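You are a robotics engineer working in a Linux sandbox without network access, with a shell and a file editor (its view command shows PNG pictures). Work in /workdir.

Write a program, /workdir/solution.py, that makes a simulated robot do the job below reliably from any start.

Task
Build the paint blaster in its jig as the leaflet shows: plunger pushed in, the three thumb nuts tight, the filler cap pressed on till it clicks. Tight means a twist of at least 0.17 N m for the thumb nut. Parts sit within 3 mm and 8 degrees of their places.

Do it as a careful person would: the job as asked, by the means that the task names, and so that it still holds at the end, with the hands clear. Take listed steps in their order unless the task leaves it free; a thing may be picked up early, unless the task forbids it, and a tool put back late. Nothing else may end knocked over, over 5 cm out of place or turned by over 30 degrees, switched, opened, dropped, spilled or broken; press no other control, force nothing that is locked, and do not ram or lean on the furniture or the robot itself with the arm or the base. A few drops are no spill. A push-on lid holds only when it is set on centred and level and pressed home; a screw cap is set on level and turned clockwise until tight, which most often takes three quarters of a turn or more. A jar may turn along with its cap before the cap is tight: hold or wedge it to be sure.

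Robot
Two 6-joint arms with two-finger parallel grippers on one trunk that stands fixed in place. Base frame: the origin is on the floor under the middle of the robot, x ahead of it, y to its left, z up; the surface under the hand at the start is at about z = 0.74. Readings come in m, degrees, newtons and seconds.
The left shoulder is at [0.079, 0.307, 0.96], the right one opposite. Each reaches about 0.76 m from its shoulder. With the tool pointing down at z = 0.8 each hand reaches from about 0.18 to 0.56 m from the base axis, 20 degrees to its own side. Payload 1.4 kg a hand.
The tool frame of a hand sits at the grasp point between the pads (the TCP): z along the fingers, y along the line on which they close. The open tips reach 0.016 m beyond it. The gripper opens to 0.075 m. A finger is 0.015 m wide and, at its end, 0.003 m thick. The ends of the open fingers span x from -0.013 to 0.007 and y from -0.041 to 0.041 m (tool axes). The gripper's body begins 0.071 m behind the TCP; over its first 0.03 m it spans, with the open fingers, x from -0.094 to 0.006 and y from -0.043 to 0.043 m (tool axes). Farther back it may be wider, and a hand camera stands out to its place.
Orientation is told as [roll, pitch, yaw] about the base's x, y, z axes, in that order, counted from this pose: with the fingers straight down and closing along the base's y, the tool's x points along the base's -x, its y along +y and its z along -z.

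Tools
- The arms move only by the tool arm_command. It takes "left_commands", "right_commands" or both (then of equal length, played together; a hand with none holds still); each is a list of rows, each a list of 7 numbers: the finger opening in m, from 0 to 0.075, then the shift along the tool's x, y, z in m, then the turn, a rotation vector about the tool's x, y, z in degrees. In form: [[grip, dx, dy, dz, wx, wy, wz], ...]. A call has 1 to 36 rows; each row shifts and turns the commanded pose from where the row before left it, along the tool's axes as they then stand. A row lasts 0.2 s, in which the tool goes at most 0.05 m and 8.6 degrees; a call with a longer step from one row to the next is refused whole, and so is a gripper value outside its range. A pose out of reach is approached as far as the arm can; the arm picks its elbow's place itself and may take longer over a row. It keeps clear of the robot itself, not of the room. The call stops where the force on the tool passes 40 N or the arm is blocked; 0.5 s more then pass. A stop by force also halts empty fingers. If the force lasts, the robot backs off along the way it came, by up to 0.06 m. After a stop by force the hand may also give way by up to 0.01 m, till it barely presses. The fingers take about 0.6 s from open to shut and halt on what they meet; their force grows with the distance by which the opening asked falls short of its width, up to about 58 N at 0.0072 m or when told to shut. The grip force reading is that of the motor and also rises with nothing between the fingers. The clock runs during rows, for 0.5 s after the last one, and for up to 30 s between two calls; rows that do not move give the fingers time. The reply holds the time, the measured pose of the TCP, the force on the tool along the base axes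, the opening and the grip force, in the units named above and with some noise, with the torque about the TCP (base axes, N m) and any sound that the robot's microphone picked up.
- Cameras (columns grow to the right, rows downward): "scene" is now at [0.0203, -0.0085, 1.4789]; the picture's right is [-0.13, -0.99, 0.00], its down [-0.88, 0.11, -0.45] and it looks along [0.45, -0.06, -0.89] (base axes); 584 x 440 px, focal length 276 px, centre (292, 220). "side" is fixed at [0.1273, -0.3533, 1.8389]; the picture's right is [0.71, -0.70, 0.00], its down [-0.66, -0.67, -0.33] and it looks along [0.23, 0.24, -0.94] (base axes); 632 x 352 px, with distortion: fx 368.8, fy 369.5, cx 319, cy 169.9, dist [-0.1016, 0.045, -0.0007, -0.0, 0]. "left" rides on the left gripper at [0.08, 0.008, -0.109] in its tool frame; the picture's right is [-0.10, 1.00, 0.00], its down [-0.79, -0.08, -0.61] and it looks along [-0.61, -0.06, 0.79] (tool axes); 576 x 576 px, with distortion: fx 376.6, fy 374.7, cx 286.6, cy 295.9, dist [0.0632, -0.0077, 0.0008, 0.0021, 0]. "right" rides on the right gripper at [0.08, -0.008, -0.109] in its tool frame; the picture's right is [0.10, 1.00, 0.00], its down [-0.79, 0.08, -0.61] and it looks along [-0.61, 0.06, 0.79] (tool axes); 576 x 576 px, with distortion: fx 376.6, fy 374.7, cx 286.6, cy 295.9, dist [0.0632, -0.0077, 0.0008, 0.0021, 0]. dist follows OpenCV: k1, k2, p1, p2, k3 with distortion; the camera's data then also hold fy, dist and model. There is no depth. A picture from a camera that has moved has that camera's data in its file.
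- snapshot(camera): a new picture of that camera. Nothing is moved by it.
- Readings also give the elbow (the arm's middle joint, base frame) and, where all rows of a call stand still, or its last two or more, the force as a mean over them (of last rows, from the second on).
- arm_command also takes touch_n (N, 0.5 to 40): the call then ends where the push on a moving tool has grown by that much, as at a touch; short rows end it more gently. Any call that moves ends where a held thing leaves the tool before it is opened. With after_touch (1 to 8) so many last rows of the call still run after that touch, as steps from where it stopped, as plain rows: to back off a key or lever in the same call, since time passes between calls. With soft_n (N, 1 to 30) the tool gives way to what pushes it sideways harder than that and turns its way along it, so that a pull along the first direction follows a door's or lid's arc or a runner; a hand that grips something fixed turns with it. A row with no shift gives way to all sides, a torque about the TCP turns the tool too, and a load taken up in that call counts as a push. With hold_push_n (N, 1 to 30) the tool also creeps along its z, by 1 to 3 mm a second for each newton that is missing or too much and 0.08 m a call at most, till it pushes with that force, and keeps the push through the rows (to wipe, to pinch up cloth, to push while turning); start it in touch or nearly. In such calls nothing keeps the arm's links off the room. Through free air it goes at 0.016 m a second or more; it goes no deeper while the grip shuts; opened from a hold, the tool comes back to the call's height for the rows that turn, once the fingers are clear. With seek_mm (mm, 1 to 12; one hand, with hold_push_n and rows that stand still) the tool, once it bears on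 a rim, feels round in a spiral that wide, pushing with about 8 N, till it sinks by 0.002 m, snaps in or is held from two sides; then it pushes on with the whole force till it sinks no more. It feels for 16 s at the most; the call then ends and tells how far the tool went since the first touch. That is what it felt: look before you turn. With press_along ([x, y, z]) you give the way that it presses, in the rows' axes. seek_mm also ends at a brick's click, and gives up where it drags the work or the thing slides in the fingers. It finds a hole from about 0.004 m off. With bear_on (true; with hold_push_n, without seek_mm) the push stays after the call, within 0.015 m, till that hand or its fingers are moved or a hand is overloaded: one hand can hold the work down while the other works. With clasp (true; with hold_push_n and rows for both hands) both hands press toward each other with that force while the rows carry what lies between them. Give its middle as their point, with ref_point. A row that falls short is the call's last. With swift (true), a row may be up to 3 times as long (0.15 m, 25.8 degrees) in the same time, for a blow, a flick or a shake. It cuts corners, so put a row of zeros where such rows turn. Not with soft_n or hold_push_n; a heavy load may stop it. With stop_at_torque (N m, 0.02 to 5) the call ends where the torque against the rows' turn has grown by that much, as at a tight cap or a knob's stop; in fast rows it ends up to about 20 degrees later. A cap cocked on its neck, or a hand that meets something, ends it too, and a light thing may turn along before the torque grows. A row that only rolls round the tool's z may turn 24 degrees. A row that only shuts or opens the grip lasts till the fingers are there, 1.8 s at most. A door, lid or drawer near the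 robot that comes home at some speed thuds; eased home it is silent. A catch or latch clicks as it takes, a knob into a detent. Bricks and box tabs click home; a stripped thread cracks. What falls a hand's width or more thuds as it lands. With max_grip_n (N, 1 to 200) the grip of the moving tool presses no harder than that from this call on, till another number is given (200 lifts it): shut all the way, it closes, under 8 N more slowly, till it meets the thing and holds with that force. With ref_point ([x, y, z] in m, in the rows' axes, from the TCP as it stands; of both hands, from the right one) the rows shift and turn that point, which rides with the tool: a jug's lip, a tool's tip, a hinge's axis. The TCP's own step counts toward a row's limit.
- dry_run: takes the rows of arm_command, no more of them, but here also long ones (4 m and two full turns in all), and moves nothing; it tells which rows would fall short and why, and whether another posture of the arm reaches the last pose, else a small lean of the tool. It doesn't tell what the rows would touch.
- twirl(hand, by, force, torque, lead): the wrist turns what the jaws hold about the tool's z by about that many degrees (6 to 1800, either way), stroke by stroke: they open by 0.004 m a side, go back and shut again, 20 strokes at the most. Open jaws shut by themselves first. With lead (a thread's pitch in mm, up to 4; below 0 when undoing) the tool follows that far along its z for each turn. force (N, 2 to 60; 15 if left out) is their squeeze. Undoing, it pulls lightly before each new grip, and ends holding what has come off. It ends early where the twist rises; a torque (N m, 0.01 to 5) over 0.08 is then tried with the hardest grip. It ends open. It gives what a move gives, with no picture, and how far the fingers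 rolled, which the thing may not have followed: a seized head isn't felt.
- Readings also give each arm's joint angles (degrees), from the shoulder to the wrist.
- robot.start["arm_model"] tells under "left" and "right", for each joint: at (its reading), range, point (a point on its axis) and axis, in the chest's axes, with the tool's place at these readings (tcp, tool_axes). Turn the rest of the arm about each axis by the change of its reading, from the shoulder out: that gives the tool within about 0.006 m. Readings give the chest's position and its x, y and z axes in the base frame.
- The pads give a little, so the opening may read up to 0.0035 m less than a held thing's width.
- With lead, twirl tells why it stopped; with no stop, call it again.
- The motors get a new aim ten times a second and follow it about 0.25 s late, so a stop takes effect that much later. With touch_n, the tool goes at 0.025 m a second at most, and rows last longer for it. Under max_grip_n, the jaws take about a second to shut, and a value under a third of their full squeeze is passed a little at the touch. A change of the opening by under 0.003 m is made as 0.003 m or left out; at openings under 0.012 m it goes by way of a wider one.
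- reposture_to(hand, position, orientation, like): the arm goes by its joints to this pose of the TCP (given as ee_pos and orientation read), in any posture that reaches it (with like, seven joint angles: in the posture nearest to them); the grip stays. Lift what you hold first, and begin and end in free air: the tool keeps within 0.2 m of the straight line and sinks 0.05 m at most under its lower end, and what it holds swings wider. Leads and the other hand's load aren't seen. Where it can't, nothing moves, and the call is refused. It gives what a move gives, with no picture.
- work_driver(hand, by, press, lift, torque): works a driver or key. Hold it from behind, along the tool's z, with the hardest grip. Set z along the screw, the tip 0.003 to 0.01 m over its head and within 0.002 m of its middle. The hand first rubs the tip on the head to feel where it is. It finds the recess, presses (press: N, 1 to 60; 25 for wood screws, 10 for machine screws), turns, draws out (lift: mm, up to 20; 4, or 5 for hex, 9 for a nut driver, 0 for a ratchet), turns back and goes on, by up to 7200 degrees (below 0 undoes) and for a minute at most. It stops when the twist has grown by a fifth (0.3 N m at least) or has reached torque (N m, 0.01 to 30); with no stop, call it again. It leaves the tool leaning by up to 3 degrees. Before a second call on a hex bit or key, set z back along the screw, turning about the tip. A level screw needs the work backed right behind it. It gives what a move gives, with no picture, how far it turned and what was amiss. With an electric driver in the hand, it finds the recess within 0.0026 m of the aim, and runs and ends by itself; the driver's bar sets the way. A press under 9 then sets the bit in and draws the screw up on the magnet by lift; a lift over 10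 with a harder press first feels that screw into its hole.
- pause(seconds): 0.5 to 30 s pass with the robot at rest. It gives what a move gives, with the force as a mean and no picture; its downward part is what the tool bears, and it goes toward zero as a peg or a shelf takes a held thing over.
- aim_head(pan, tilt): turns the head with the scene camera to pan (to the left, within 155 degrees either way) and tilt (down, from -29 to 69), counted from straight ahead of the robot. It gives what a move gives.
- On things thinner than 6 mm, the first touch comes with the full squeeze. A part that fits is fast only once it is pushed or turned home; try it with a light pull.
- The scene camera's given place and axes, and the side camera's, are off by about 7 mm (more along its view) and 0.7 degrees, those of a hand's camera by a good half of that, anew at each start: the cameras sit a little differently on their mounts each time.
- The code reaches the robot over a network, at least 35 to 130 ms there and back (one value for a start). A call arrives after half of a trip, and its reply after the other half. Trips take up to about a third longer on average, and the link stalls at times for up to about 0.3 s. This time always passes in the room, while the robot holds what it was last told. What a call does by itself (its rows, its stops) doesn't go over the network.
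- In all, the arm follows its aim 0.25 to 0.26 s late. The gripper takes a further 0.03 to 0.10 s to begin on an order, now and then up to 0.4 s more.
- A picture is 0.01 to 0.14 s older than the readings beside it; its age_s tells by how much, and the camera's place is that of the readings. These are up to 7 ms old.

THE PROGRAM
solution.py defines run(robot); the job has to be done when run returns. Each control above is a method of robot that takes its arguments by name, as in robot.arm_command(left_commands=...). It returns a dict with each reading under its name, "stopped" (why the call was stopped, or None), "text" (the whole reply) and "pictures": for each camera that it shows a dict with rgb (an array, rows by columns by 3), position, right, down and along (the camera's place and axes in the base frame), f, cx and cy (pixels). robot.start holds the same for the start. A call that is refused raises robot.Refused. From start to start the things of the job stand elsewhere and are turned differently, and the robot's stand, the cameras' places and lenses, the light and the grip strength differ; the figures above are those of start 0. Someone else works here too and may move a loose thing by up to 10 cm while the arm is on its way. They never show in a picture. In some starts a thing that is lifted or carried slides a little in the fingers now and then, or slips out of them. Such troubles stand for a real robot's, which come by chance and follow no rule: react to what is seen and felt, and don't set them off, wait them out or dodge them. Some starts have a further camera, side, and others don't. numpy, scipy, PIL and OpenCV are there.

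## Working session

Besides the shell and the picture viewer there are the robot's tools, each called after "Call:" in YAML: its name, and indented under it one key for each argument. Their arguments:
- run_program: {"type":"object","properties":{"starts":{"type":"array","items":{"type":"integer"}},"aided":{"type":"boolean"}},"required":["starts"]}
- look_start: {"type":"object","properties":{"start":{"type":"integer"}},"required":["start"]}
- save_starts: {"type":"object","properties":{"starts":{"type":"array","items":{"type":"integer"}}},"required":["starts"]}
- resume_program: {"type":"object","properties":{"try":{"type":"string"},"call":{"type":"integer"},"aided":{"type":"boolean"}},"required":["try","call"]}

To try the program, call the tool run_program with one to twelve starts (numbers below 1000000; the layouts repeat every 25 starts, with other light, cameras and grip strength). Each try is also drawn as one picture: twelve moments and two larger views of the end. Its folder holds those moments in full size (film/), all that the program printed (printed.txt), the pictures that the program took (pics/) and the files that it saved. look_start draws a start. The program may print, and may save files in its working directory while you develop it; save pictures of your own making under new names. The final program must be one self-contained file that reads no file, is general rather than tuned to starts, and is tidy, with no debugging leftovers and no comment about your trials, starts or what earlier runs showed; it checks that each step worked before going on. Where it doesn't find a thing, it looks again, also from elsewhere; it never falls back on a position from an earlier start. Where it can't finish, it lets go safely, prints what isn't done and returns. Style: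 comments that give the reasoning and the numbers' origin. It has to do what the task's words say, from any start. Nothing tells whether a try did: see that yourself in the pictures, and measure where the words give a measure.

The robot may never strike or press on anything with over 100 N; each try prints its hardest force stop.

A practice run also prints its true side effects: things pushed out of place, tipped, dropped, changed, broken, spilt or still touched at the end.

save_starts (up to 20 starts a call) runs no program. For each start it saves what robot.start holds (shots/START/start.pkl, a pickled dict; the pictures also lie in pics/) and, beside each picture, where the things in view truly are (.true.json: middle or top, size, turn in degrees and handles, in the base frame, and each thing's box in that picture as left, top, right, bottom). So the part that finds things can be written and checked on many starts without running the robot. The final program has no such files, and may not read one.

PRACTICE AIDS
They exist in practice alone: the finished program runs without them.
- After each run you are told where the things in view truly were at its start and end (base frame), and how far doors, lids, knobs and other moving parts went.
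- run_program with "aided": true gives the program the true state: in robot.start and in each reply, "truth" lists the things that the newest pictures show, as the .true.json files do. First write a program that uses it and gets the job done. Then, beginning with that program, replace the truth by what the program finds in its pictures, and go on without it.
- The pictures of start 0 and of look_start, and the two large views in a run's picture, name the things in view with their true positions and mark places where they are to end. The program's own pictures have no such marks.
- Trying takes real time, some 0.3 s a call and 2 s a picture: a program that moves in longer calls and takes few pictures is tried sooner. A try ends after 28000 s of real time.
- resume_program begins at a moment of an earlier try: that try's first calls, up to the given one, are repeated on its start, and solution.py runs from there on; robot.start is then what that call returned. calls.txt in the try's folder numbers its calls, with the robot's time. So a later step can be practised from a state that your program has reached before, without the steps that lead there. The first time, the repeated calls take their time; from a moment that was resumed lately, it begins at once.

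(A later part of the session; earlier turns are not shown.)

View /workdir/tmp/a.png

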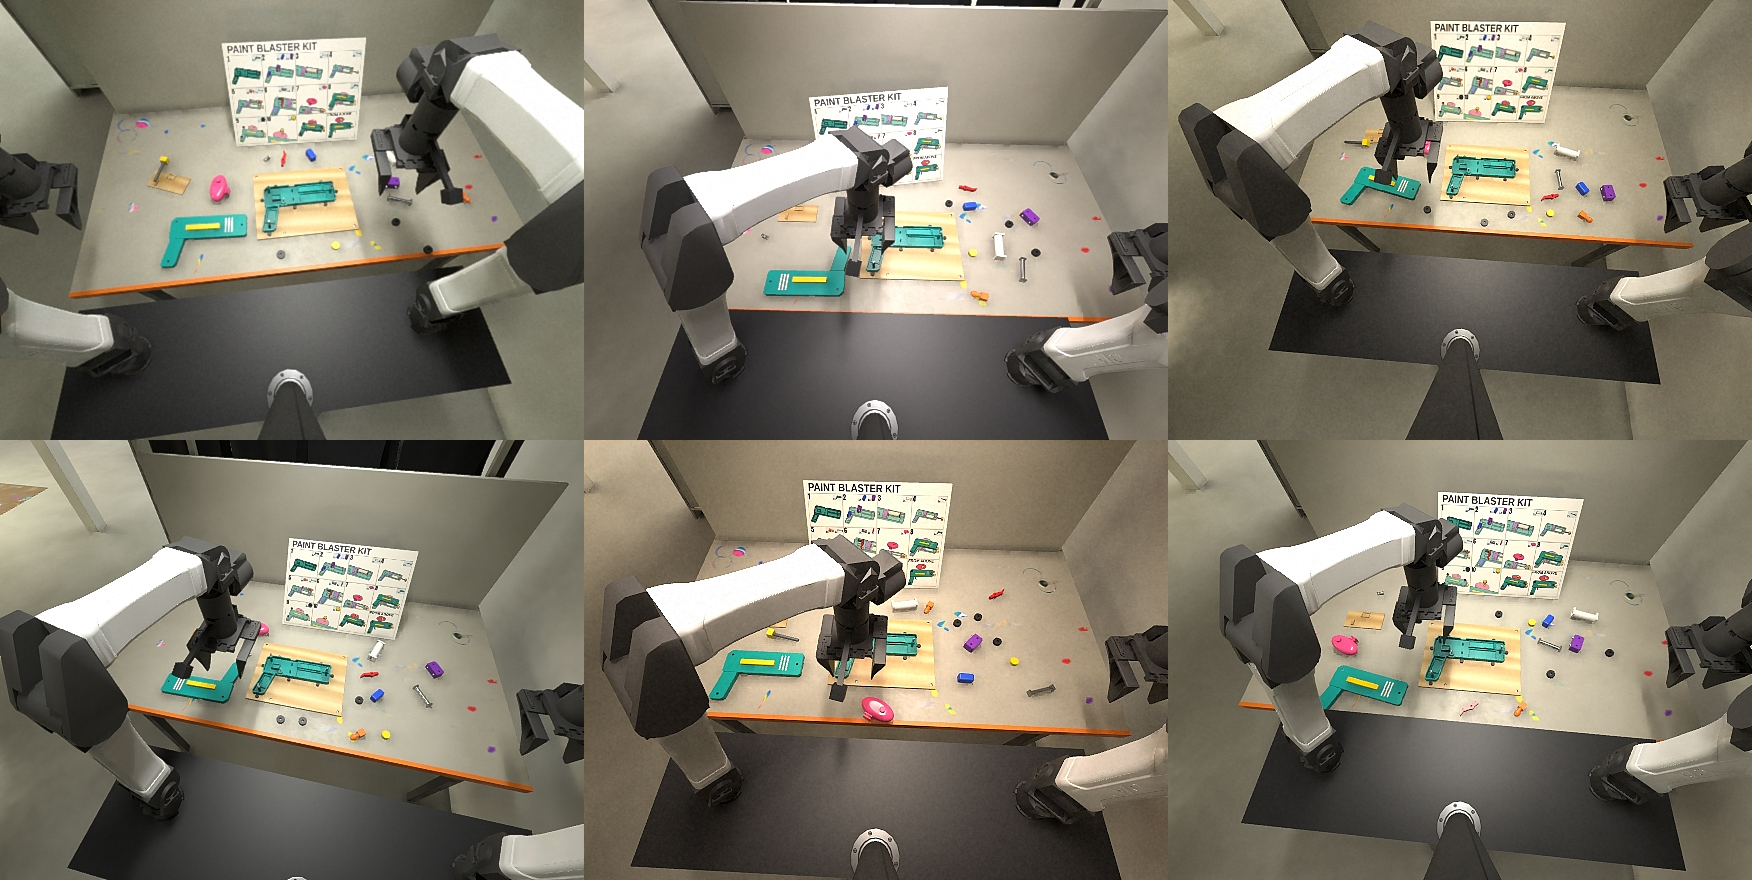

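View /workdir/tmp/c.png

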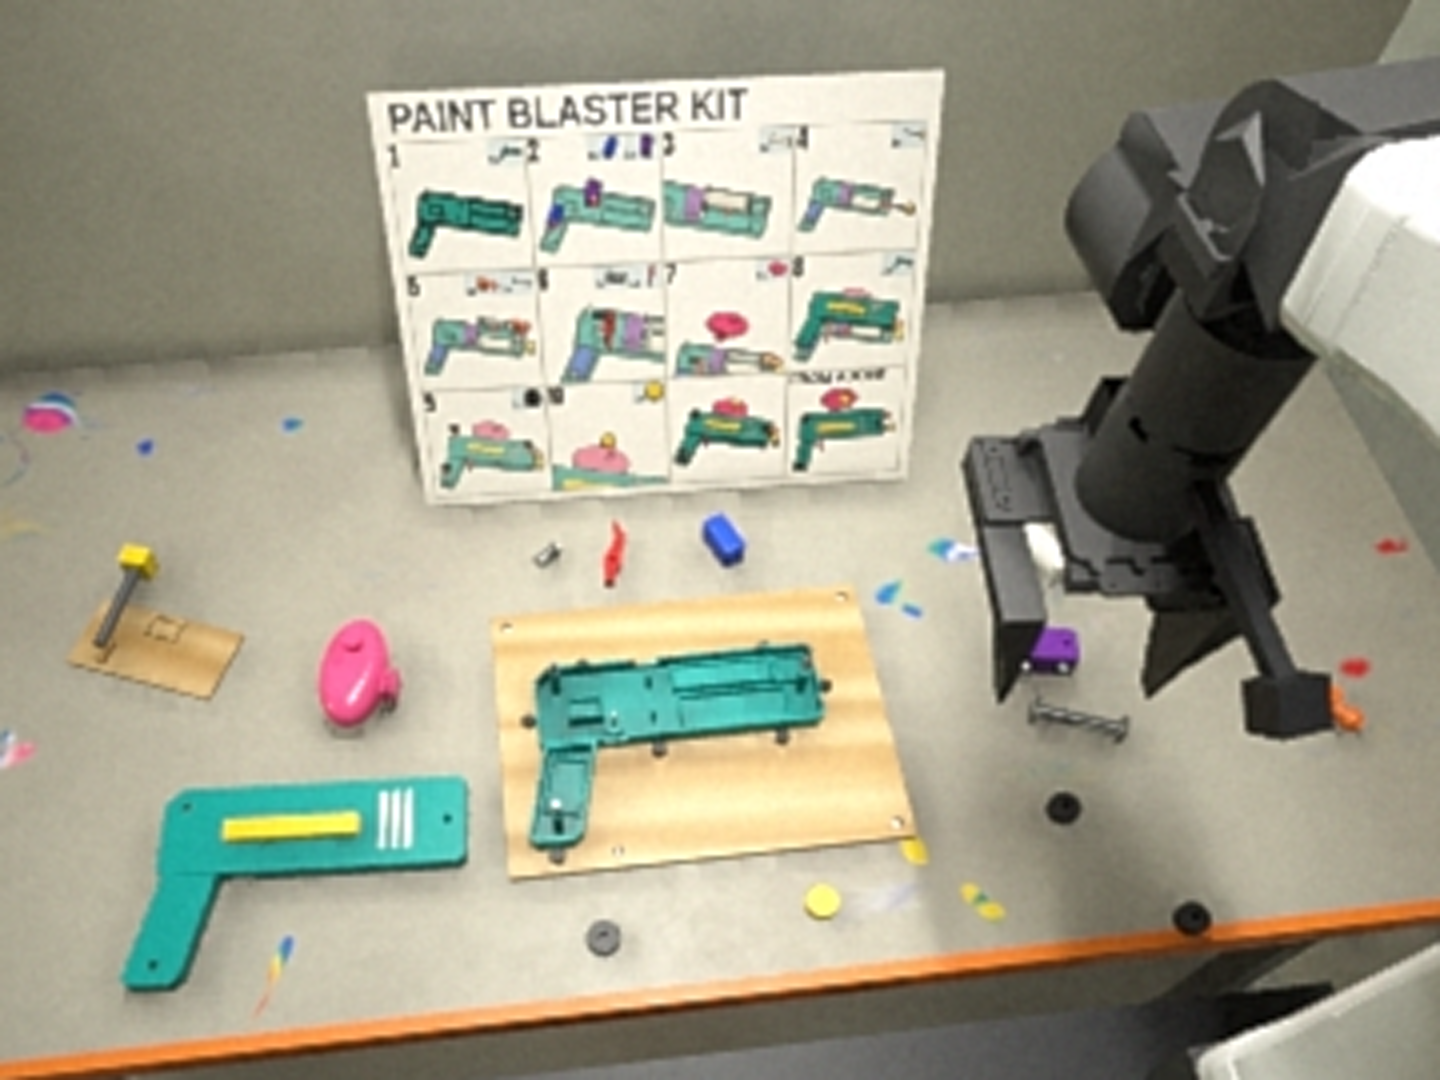

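```bash
cd /workdir; cat > dev/cam.py <<'E'
import numpy as np,cv2,json
def K(p): return np.array([[p['f'],0,p['cx']],[0,p.get('fy',p['f']),p['cy']],[0,0,1.]])
def Rc(p):
    R=np.array([p['right'],p['down'],p['along']],float).T
    u,s,vt=np.linalg.svd(R); return u@vt
def rays(p,px):
    px=np.array(px,float).reshape(-1,1,2)
    n=cv2.undistortPoints(px,K(p),np.array(p.get('dist',np.zeros(5)),float)).reshape(-1,2)
    return np.c_[n,np.ones(len(n))]@Rc(p).T
def onz(p,px,z):
    r=rays(p,px); o=np.array(p['position']); return o+r*((z-o[2])/r[:,2])[:,None]
def load(f):
    p=json.load(open(f.replace('.png','.json'))); p['rgb']=cv2.imread(f)[:,:,::-1].copy(); return p
E
cd dev; python3 -c "
from cam import *
p=load('../shots/0/pics/000_scene.png')
c=lambda x,y:(x/4+130,y/4+20)
print(onz(p,[c(428,505),c(905,480),c(492,615),c(850,585),c(930,850),c(510,878)],0.74))
print(rays(p,[c(367,92),c(943,70)]))
"
cat > ../solution.py <<'E'
import numpy as np
def run(robot):
    def go(h,p,o):
        try:
            r=robot.reposture_to(hand=h,position=p,orientation=o)
            print(h,p,o,'->',r[h+'_ee_pos'],r[h+'_orientation'],r['time_s'],r[h+'_force'],r[h+'_joint angles'])
            return r
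        except robot.Refused as e:
            print('refused',p,o,e)
    r=robot.arm_command(left_commands=[[0.075,0,0,0,0,0,0]])
    print(r['text'],r.keys(),r['pictures'].keys())
    for z in (1.08,0.99,0.90):
        for y in (-0.22,-0.10,0.0):
            if go('right',[0.60,y,z],[0,-65,0]):
                r=robot.snapshot(camera='right')
    print(r['text'],r.keys())
    for p,o in (([0.42,-0.08,0.92],[0,0,0]),([0.42,-0.14,0.84],[0,0,0]),([0.42,-0.02,0.84],[0,0,0]),([0.35,-0.0,0.84],[0,0,0]),([0.46,-0.08,0.90],[0,20,0])):
        if go('right',p,o): robot.snapshot(camera='right')
    print(robot.dry_run(right_commands=[[0.075,-0.3,0,0,0,0,0]])['text'])
E
```

```text
[[ 0.70270608  0.0972456   0.74      ]
 [ 0.67831181 -0.32044804  0.74      ]
 [ 0.57844991  0.04945287  0.74      ]
 [ 0.57141769 -0.24838186  0.74      ]
 [ 0.32630498 -0.25608316  0.74      ]
 [ 0.34301634  0.05119903  0.74      ]]
[[ 1.04881512  0.12288409 -0.60049799]
 [ 1.00051882 -0.39672849 -0.59146352]]
```

Call:
run_program:
  starts: [0]
  aided: true

```text
start 0: the program ran to its end; ended at 16 s after 29 calls; force stops 0; side effects: none; picture: runs/004_start0/film.png
truly, at the start (base frame, m): pump cylinder middle [0.588, -0.409, 0.754], turned 24.0 degrees; blaster plunger middle [0.611, 0.346, 0.754], turned -15.0 degrees; valve block middle [0.475, -0.384, 0.753], turned 169.0 degrees; blaster barrel middle [0.414, -0.397, 0.748], turned -111.0 degrees; nozzle middle [0.401, -0.601, 0.749], turned -147.0 degrees; blaster trigger middle [0.618, -0.057, 0.746], turned 73.0 degrees; trigger spring middle [0.623, -0.001, 0.746], turned -49.0 degrees; air chamber middle [0.616, -0.149, 0.753], turned -68.0 degrees; blaster tank middle [0.515, 0.153, 0.761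], turned -11.0 degrees; blaster cover middle [0.347, 0.196, 0.754], turned -93.0 degrees; filler cap middle [0.288, -0.17, 0.746], turned -65.0 degrees; thumb nut middle [0.342, -0.365, 0.745], turned 109.0 degrees; thumb nut middle [0.28, -0.013, 0.745], turned -135.0 degrees; thumb nut middle [0.246, -0.43, 0.745], turned -69.0 degrees; studded blaster shell middle [0.425, -0.084, 0.771], turned -90.0 degrees; plunger rest middle [0.566, 0.318, 0.745], turned -113.0 degrees
truly, at the end (base frame, m): pump cylinder middle [0.588, -0.409, 0.754], turned 24.0 degrees; blaster plunger middle [0.611, 0.346, 0.754], turned -15.0 degrees; valve block middle [0.475, -0.384, 0.753], turned 169.0 degrees; blaster barrel middle [0.414, -0.397, 0.748], turned -111.0 degrees; nozzle middle [0.401, -0.601, 0.749], turned -147.0 degrees; blaster trigger middle [0.618, -0.057, 0.746], turned 73.0 degrees; trigger spring middle [0.623, -0.001, 0.746], turned -49.0 degrees; air chamber middle [0.616, -0.149, 0.753], turned -68.0 degrees; blaster tank middle [0.515, 0.153, 0.761], turned -11.0 degrees; blaster cover middle [0.347, 0.196, 0.754], turned -93.0 degrees; filler cap middle [0.288, -0.17, 0.746], turned -65.0 degrees; thumb nut middle [0.342, -0.365, 0.745], turned 109.0 degrees; thumb nut middle [0.28, -0.013, 0.745], turned -135.0 degrees; thumb nut middle [0.246, -0.43, 0.745], turned -69.0 degrees; studded blaster shell middle [0.425, -0.084, 0.771], turned -90.0 degrees; plunger rest middle [0.566, 0.318, 0.745], turned -113.0 degrees
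', 'right_force', 'right_mean force', 'right_moment', 'right_gripper_width', 'right_finger_force', 'right_joint angles', 'right_elbow', "left joints allow a turn about the tool's z of", 'chest position', 'chest axes', 'head pan, tilt', 'truth', 'pictures']) dict_keys([])
right [0.6, -0.22, 1.08] [0, -65, 0] -> [0.5991, -0.2199, 1.0829] [1.2, -65.3, -0.8] 2.0 [-4.8, -1.7, -3.5] [10.9, 16.5, 0.0, 84.8, 13.8, 99.5, 5.0]
right [0.6, -0.1, 1.08] [0, -65, 0] -> [0.598, -0.0976, 1.0801] [0.3, -64.8, 0.5] 3.0 [-3.6, -1.9, 0.4] [26.3, 26.2, 0.0, 71.2, 20.0, 112.8, 11.6]
right [0.6, 0.0, 1.08] [0, -65, 0] -> [0.5992, 0.0008, 1.0854] [1.0, -65.2, -0.4] 4.2 [-2.2, -2.3, -1.1] [36.3, 43.1, 0.0, 42.4, 34.0, 121.8, 17.1]
right [0.6, -0.22, 0.99] [0, -65, 0] -> [0.602, -0.2199, 0.9896] [0.0, -65.1, -0.5] 5.7 [2.7, 0.7, 0.5] [11.2, 20.0, 0.0, 101.4, -6.1, 100.5, 5.0]
right [0.6, -0.1, 0.99] [0, -65, 0] -> [0.5982, -0.0966, 0.991] [0.0, -65.1, 0.5] 6.7 [-5.2, -2.8, -1.2] [26.5, 27.6, 0.0, 89.7, 0.0, 113.4, 11.6]
right [0.6, 0.0, 0.99] [0, -65, 0] -> [0.5991, 0.0009, 0.9913] [0.0, -65.0, 0.4] 7.8 [-4.2, -3.7, -0.7] [36.4, 40.2, 0.0, 68.8, 11.0, 122.2, 17.1]
right [0.6, -0.22, 0.9] [0, -65, 0] -> [0.6019, -0.2203, 0.8996] [0.2, -65.2, -0.6] 9.1 [3.2, 0.2, -0.8] [11.1, 28.9, 0.0, 111.4, -25.1, 100.4, 5.0]
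right [0.6, -0.1, 0.9] [0, -65, 0] -> [0.598, -0.0963, 0.9024] [0.2, -65.1, 0.6] 10.1 [-4.2, -1.3, 0.2] [26.5, 35.0, 0.0, 99.9, -17.6, 113.2, 11.5]
right [0.6, 0.0, 0.9] [0, -65, 0] -> [0.5987, 0.0016, 0.9021] [0.1, -65.0, 0.4] 11.2 [-5.9, -3.0, -0.1] [36.4, 45.4, 0.0, 80.8, -6.2, 122.1, 17.1]
taken dict_keys(['stopped', 'text', 'taken', 'truth', 'pictures'])
right [0.42, -0.08, 0.92] [0, 0, 0] -> [0.4192, -0.0811, 0.9162] [-0.6, 0.5, 0.1] 12.6 [-6.3, -3.7, -0.9] [28.6, 46.1, 0.0, 54.8, 79.9, 90.3, 28.5]
right [0.42, -0.14, 0.84] [0, 0, 0] -> [0.4207, -0.1405, 0.8369] [-0.4, 0.2, -0.1] 13.7 [3.2, 0.5, 0.8] [21.6, 42.0, 0.0, 80.0, 58.3, 90.4, 21.7]
right [0.42, -0.02, 0.84] [0, 0, 0] -> [0.4198, -0.0206, 0.8419] [-0.1, -0.2, 0.4] 14.8 [-5.3, -3.8, -0.8] [34.8, 56.3, 0.0, 53.0, 70.6, 90.2, 34.4]
right [0.35, -0.0, 0.84] [0, 0, 0] -> [0.3502, 0.0012, 0.8383] [-0.1, 0.0, 0.4] 15.9 [5.7, 4.0, -0.2] [42.1, 45.2, 0.0, 74.1, 60.8, 90.1, 41.7]
refused [0.46, -0.08, 0.9] [0, 20, 0] it found no way there; nothing moved
right hand would fall short: row 1 (row 1: joint 4 at its end (1 is at the shoulder); short by 0.206 m and 0.0 degrees; no clear posture reaches the last pose from here)
```

```bash
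cd /workdir; R=runs/004_start0; ls $R $R/pics; head -c 3000 $R/printed.txt; cat $R/calls.txt | head -20
cat > dev/mont.py <<'E'
import sys,cv2,numpy as np
# usage: mont.py out cols scale rot files...
out=sys.argv[1]; cols=int(sys.argv[2]); sc=float(sys.argv[3]); rot=int(sys.argv[4])
ims=[]
for f in sys.argv[5:]:
    im=cv2.imread(f)
    if rot and im.shape[0]==im.shape[1]: im=im[::-1,::-1].copy()
    im=cv2.resize(im,None,fx=sc,fy=sc,interpolation=cv2.INTER_CUBIC if sc>1 else cv2.INTER_AREA)
    cv2.putText(im,f.split('/')[-1][:-4],(4,16),0,0.5,(0,255,255),1)
    ims.append(im)
h=max(i.shape[0] for i in ims); w=max(i.shape[1] for i in ims)
ims=[cv2.copyMakeBorder(i,0,h-i.shape[0],0,w-i.shape[1],0) for i in ims]
while len(ims)%cols: ims.append(np.zeros_like(ims[0]))
cv2.imwrite(out,np.vstack([np.hstack(ims[i:i+cols]) for i in range(0,len(ims),cols)]))
E
python3 dev/mont.py tmp/a.png 3 1 1 $(ls $R/pics/*right.png | head -10 | tail -9)
```

```text
runs/004_start0:
calls.txt
film
film.png
pics
printed.txt
solution.py

runs/004_start0/pics:
000_left.json
000_left.png
000_right.json
000_right.png
000_scene.json
000_scene.png
000_side.json
000_side.png
003_right.json
003_right.png
005_right.json
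005_right.png
007_right.json
007_right.png
010_right.json
010_right.png
012_right.json
012_right.png
014_right.json
014_right.png
016_right.json
016_right.png
018_right.json
018_right.png
021_right.json
021_right.png
023_right.json
023_right.png
025_right.json
025_right.png
027_right.json
027_right.png
029_right.json
029_right.png
time_s: 0.8
left_ee_pos: [0.2976, 0.4085, 0.9936]
left_orientation: [0.3, -0.5, 0.4]
left_force: [0.5, 0.8, -0.2]
left_mean force: [-0.16, 0.07, 0.11]
left_moment: [0.02, -0.01, -0.03]
left_gripper_width: 0.0749
left_finger_force: 0.0
left_joint angles: [-21.0, 5.9, 0.0, 95.2, 78.3, 90.1, -20.6]
left_elbow: [0.104, 0.317, 1.2229]
right_ee_pos: [0.2918, -0.2644, 1.0155]
right_orientation: [0.5, 0.2, 0.0]
right_force: [-0.3, 0.1, -0.5]
right_mean force: [0.14, 0.1, -0.13]
right_moment: [0.02, 0.0, -0.02]
right_gripper_width: 0.0749
right_finger_force: 0.1
right_joint angles: [7.1, 1.8, 0.0, 94.6, 83.6, 89.5, 7.1]
right_elbow: [0.0878, -0.296, 1.224]
left joints allow a turn about the tool's z of: [100.0, -150.0]
chest position: [0.0, 0.0, 0.9599]
chest axes: [[1.0, 0.0, 0.0], [0.0, 1.0, 0.0], [0.0, 0.0, 1.0]]
head pan, tilt: [-7.3, 63.0] dict_keys(['stopped', 'text', 'time_s', 'left_ee_pos', 'left_orientation', 'left_force', 'left_mean force', 'left_moment', 'left_gripper_width', 'left_finger_force', 'left_joint angles', 'left_elbow', 'right_ee_pos', 'right_orientation', 'right_force', 'right_mean force', 'right_moment', 'right_gripper_width', 'right_finger_force', 'right_joint angles', 'right_elbow', "left joints allow a turn about the tool's z of", 'chest position', 'chest axes', 'head pan, tilt', 'truth', 'pictures']) dict_keys([])
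right [0.6, -0.22, 1.08] [0, -65, 0] -> [0.5991, -0.2199, 1.0829] [1.2, -65.3, -0.8] 2.0 [-4.8, -1.7, -3.5] [10.9, 16.5, 0.0, 84.8, 13.8, 99.5, 5.0]
right [0.6, -0.1, 1.08] [0, -65, 0] -> [0.598, -0.0976, 1.0801] [0.3, -64.8, 0.5] 3.0 [-3.6, -1.9, 0.4] [26.3, 26.2, 0.0, 71.2, 20.0, 112.8, 11.6]
right [0.6, 0.0, 1.08] [0, -65, 0] -> [0.5992, 0.0008, 1.0854] [1.0, -65.2, -0.4] 4.2 [-2.2, -2.3, -1.1] [36.3, 43.1, 0.0, 42.4, 34.0, 121.8, 17.1]
right [0.6, -0.22, 0.99] [0, -65, 0] -> [0.602, -0.2199, 0.9896] [0.0, -65.1, -0.5] 5.7 [2.7, 0.7, 0.5] [11.2, 20.0, 0.0, 101.4, -6.1, 100.5, 5.0]
right [0.6, -0.1, 0.99] [0, -65, 0] -> [0.5982, -0.0966, 0.991] [0.0, -65.1, 0.5] 6.7 [-5.2, -2.8, -1.2] [26.5, 27.6, 0.0, 89.7, 0.0, 113.4, 11.6]
right [0.6, 0.0, 0.99] [0, -65, 0] -> [0.5991, 0.0009, 0.9913] [0.0, -65.0, 0.4] 7.8 [-4.2, -3.7, -0.7] [36.4, 40.2, 0.0, 68.8, 11.0, 122.2, 17.1]
right [0.6, -0.22, 0.9] [0, -65, 0] -> [0.6019, -0.2203, 0.8996] [0.2, -65.2, -0.6] 9.1 [3.2, 0.2, -0.8] [11.1, 28.9, 0.0, 111.4, -25.1, 100.4, 5.0]
right [0.6, -0.1, 0.9] [0, -65, 0] -> [0.598, -0.0963, 0.9024] [0.2, -65.1, 0.6] 10.1 [-4.2, -1.3, 0.2] [26.5, 35.0, 0.0, 99.9, -17.6, 113.2, 11.5]
right [0.6, 0.0, 0.9] [0, -65, 0] -> [0.5987, 0.0016, 0.9021] [0.1, -65.0, 0.4] 11.2 [-5.9, -3.0, -0.1] [36.4, 45.4, 0.0, 80.8, -6.2, 122.1, 17.1]
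taken dict_keys(['stopped', 'text', 'taken', 'truth', 'pictures'])
right [0.42, -0.08, 0.92] [0, 0, 0] -> [0.4192, -0.0811, 0.9162] [-0.6, 0.5, 0.1] 12.6 [-6.3, -3.7, -0.9] [28.6, 46.1, 0.0, 54.8, 79.9, 90.3, 28.5]
right [0.42, -0.14, 0.84] [0, 0, 0] -> [0.4207, -0.1405, 0.8369] [-0.4, 0.2, -0.1] 13.7 [3.2, 0.5, 0.1 0.8 s arm_command
2 2.0 s reposture_to
3 2.1 s snapshot
4 3.0 s reposture_to
5 3.1 s snapshot
6 4.2 s reposture_to
7 4.2 s snapshot
8 5.7 s reposture_to
9 5.8 s snapshot
10 6.7 s reposture_to
11 6.8 s snapshot
12 7.8 s reposture_to
13 7.8 s snapshot
14 9.1 s reposture_to
15 9.2 s snapshot
16 10.1 s reposture_to
17 10.2 s snapshot
18 11.2 s reposture_to
19 11.2 s snapshot
20 12.6 s reposture_to
```

View /workdir/tmp/a.png

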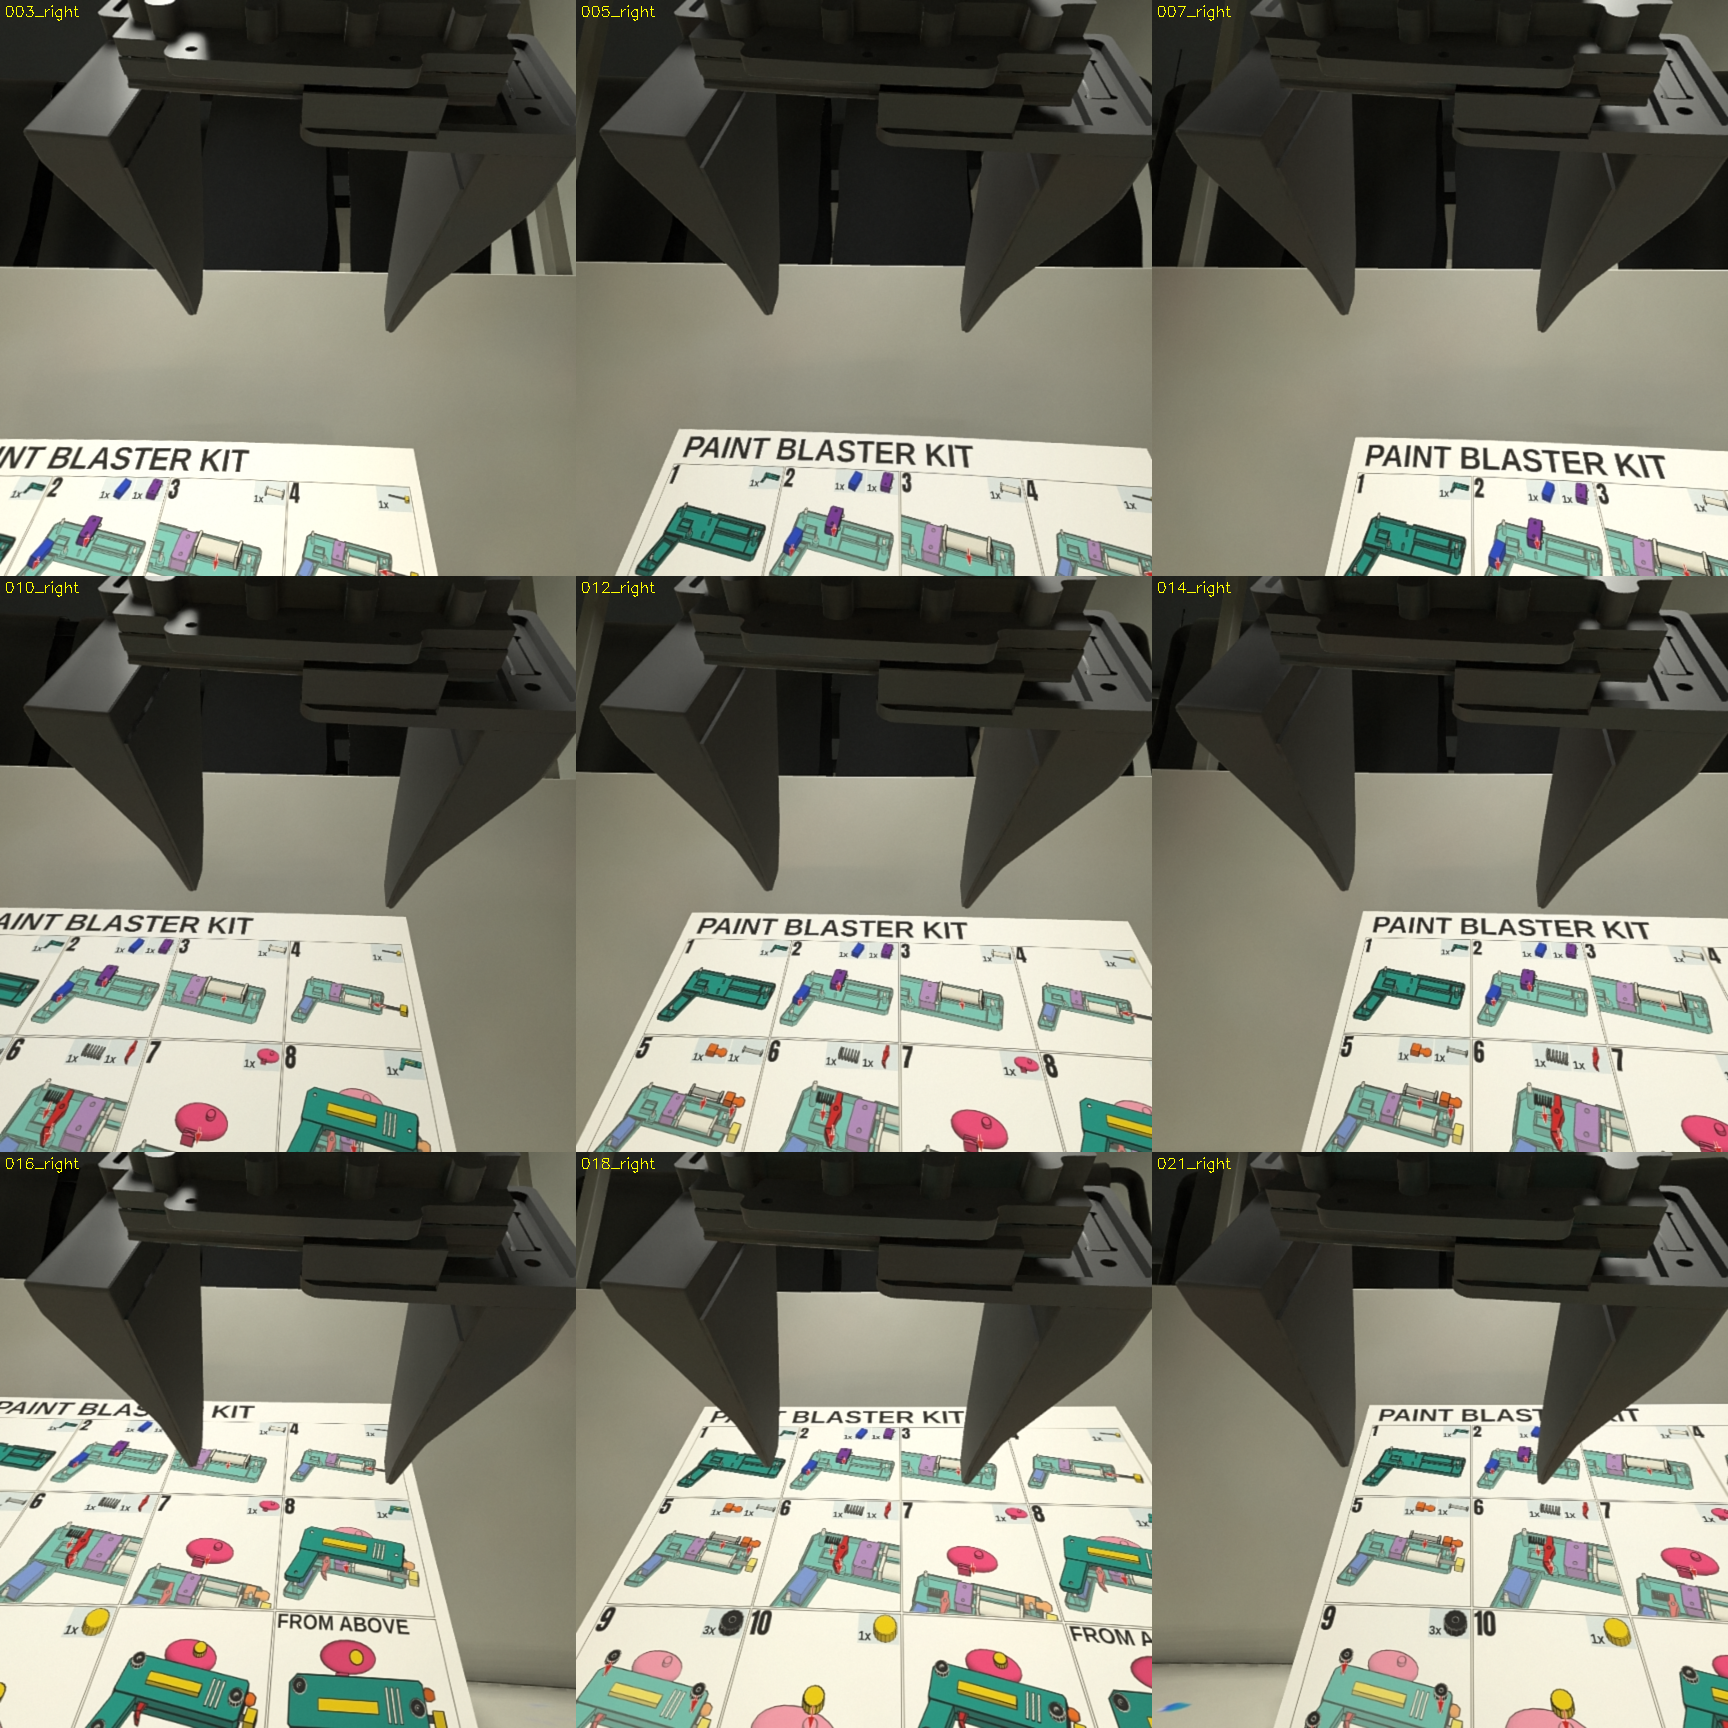

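```bash
cd /workdir; R=runs/004_start0; python3 dev/mont.py tmp/a.png 2 1.5 1 $(ls $R/pics/*right.png | tail -4)
cat > solution.py <<'E'
import numpy as np
from scipy.spatial.transform import Rotation as Rot
R0=np.diag([-1.,1,-1])
def run(robot):
    def go(h,p,o):
        try:
            r=robot.reposture_to(hand=h,position=list(map(float,p)),orientation=list(map(float,o)))
            return r
        except robot.Refused as e:
            print('refused',p,o,e)
    BL=np.array([0.7027,0.097,0.74]);BR=np.array([0.678,-0.32,0.74])
    up=np.array([0.155,-0.008,0.26]);up/=np.linalg.norm(up)
    n=np.cross(BR-BL,up);n/=np.linalg.norm(n)
    for i,v in enumerate((0.225,0.135,0.045)):
        for u in (0.135,0.38,0.62,0.865)[::1 if i%2==0 else -1]:
            c=BL+(BR-BL)*u+up*v+n*0.165
            o=[0,-40,-3]
            R=Rot.from_euler('xyz',o,degrees=True).as_matrix()@R0
            p=c-R@np.array([0.08,-0.008,-0.109])
            if go('right',p,o): robot.snapshot(camera='right')
E
```

```text
(no output)
```

View /workdir/tmp/a.png

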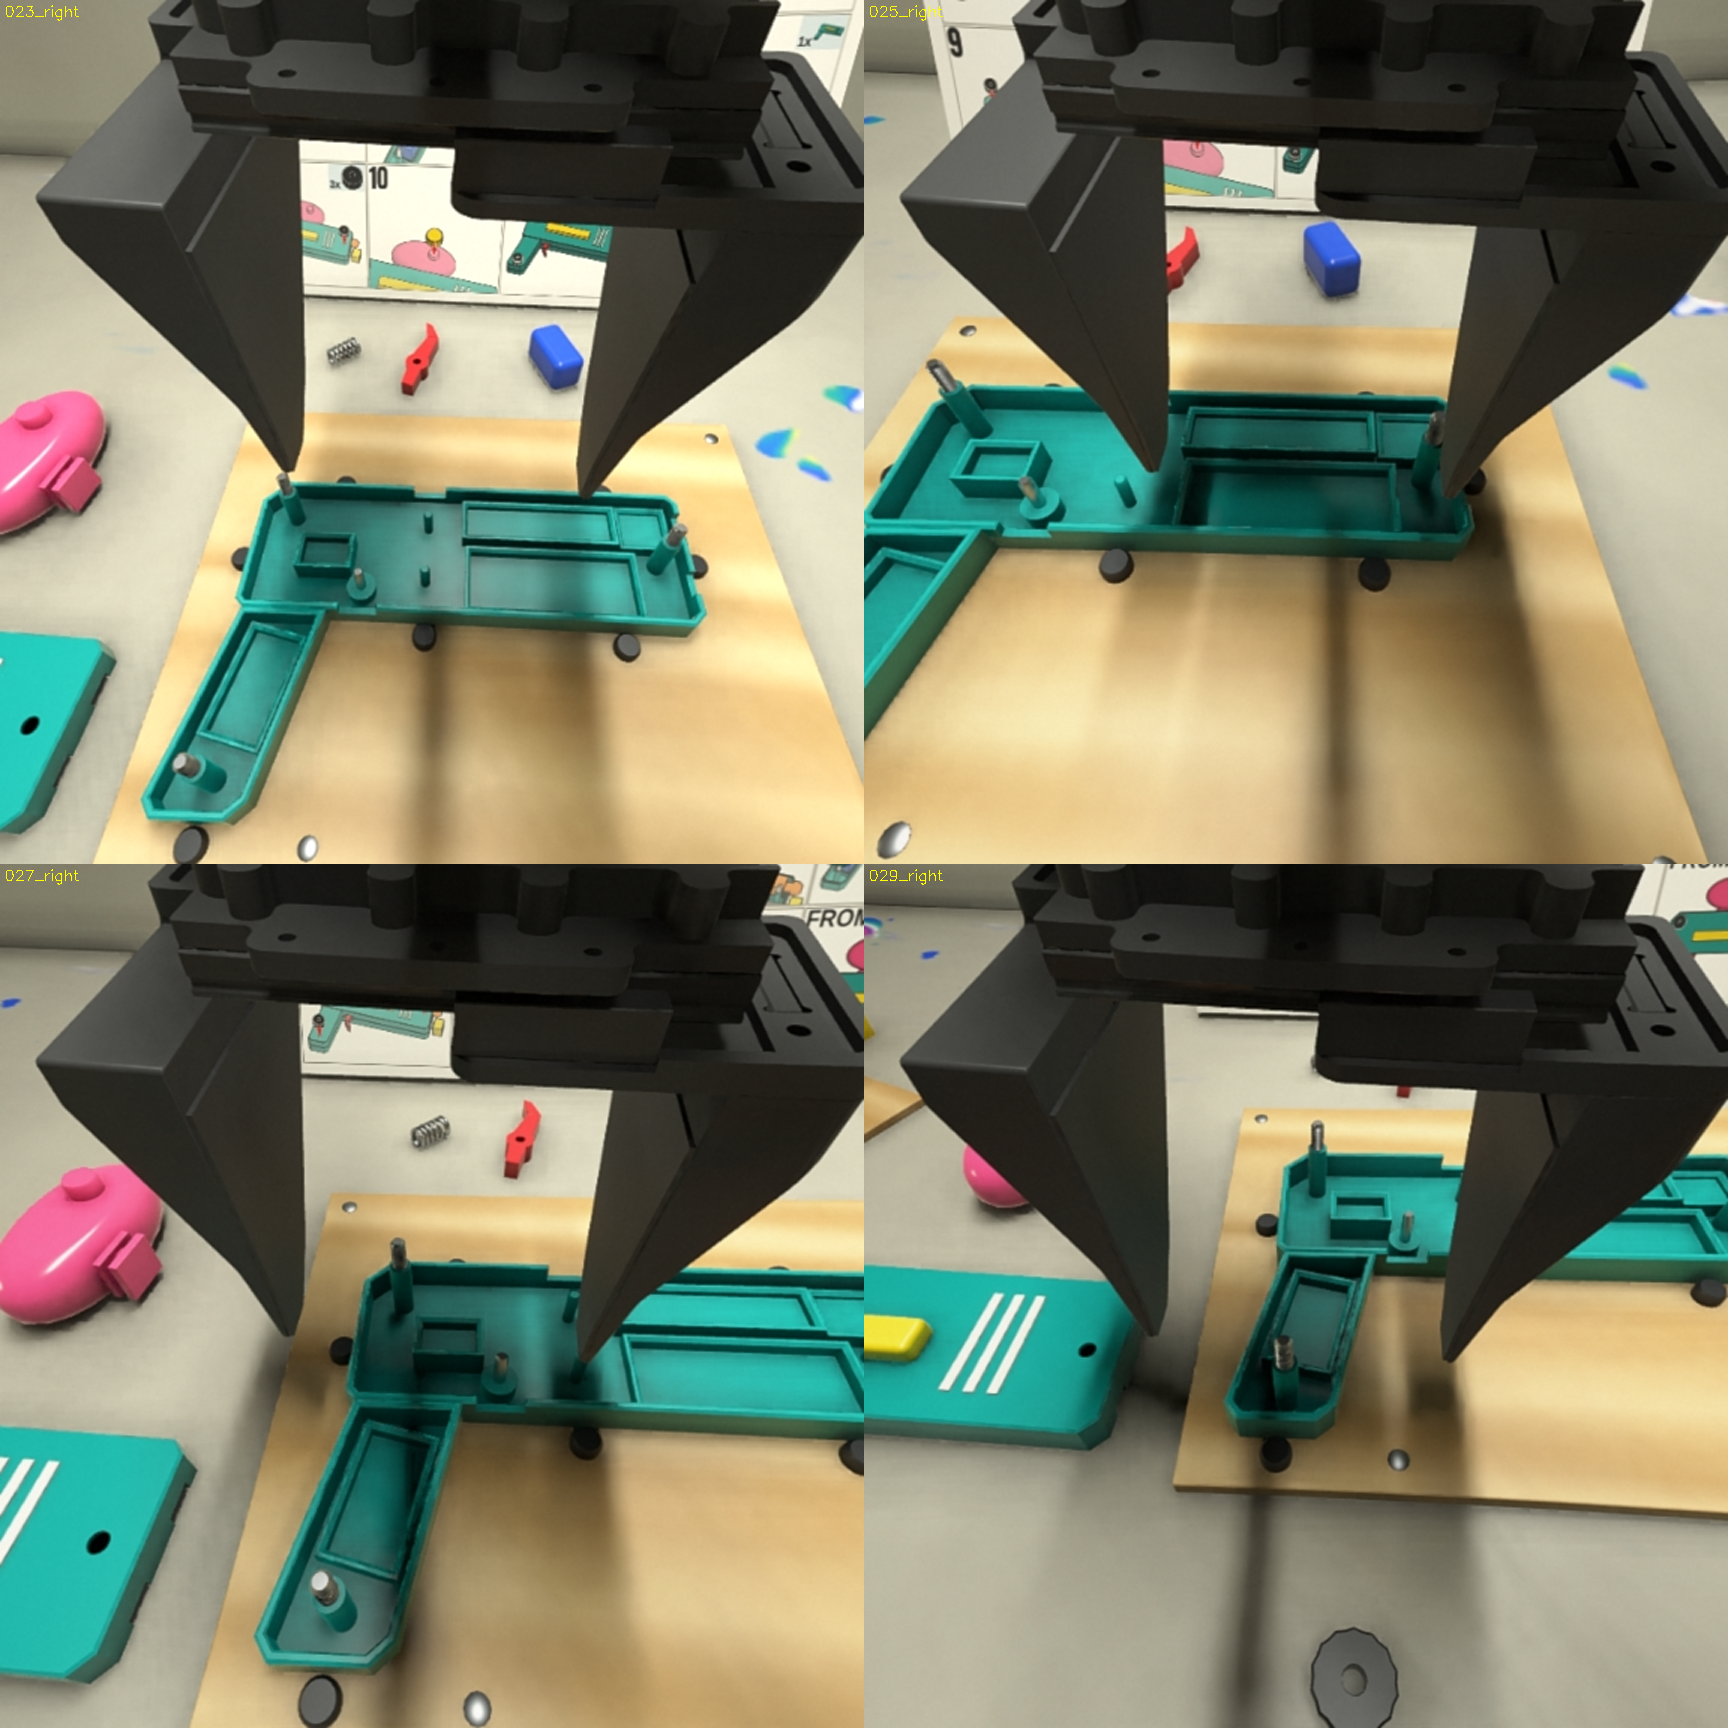

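Call:
run_program:
  starts: [0]

```text
start 0: the program ran to its end; ended at 2 s after 13 calls; force stops 0; side effects: none; picture: runs/005_start0/film.png
truly, at the start (base frame, m): pump cylinder middle [0.588, -0.409, 0.754], turned 24.0 degrees; blaster plunger middle [0.611, 0.346, 0.754], turned -15.0 degrees; valve block middle [0.475, -0.384, 0.753], turned 169.0 degrees; blaster barrel middle [0.414, -0.397, 0.748], turned -111.0 degrees; nozzle middle [0.401, -0.601, 0.749], turned -147.0 degrees; blaster trigger middle [0.618, -0.057, 0.746], turned 73.0 degrees; trigger spring middle [0.623, -0.001, 0.746], turned -49.0 degrees; air chamber middle [0.616, -0.149, 0.753], turned -68.0 degrees; blaster tank middle [0.515, 0.153, 0.761], turned -11.0 degrees; blaster cover middle [0.347, 0.196, 0.754], turned -93.0 degrees; filler cap middle [0.288, -0.17, 0.746], turned -65.0 degrees; thumb nut middle [0.342, -0.365, 0.745], turned 109.0 degrees; thumb nut middle [0.28, -0.013, 0.745], turned -135.0 degrees; thumb nut middle [0.246, -0.43, 0.745], turned -69.0 degrees; studded blaster shell middle [0.425, -0.084, 0.771], turned -90.0 degrees; plunger rest middle [0.566, 0.318, 0.745], turned -113.0 degrees
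truly, at the end (base frame, m): pump cylinder middle [0.588, -0.409, 0.754], turned 24.0 degrees; blaster plunger middle [0.611, 0.346, 0.754], turned -15.0 degrees; valve block middle [0.475, -0.384, 0.753], turned 169.0 degrees; blaster barrel middle [0.414, -0.397, 0.748], turned -111.0 degrees; nozzle middle [0.401, -0.601, 0.749], turned -147.0 degrees; blaster trigger middle [0.618, -0.057, 0.746], turned 73.0 degrees; trigger spring middle [0.623, -0.001, 0.746], turned -49.0 degrees; air chamber middle [0.616, -0.149, 0.753], turned -68.0 degrees; blaster tank middle [0.515, 0.153, 0.761], turned -11.0 degrees; blaster cover middle [0.347, 0.196, 0.754], turned -93.0 degrees; filler cap middle [0.288, -0.17, 0.746], turned -65.0 degrees; thumb nut middle [0.342, -0.365, 0.745], turned 109.0 degrees; thumb nut middle [0.28, -0.013, 0.745], turned -135.0 degrees; thumb nut middle [0.246, -0.43, 0.745], turned -69.0 degrees; blaster leaflet middle [0.778, -0.115, 0.873], turned -92.0 degrees; studded blaster shell middle [0.425, -0.084, 0.771], turned -90.0 degrees
refused [0.80469592 0.04425263 0.98569155] [0, -40, -3] it found no way there; nothing moved
refused [ 0.79864442 -0.05791237  0.98569155] [0, -40, -3] it found no way there; nothing moved
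refused [ 0.79271642 -0.15799237  0.98569155] [0, -40, -3] it found no way there; nothing moved
refused [ 0.78666492 -0.26015737  0.98569155] [0, -40, -3] it found no way there; nothing moved
refused [ 0.7405952  -0.25777958  0.90841331] [0, -40, -3] it found no way there; nothing moved
refused [ 0.7466467  -0.15561458  0.90841331] [0, -40, -3] it found no way there; nothing moved
refused [ 0.7525747  -0.05553458  0.90841331] [0, -40, -3] it found no way there; nothing moved
refused [0.7586262  0.04663042 0.90841331] [0, -40, -3] it found no way there; nothing moved
refused [0.71255648 0.04900821 0.83113507] [0, -40, -3] it found no way there; nothing moved
refused [ 0.70650498 -0.05315679  0.83113507] [0, -40, -3] it found no way there; nothing moved
refused [ 0.70057698 -0.15323679  0.83113507] [0, -40, -3] it found no way there; nothing moved
```

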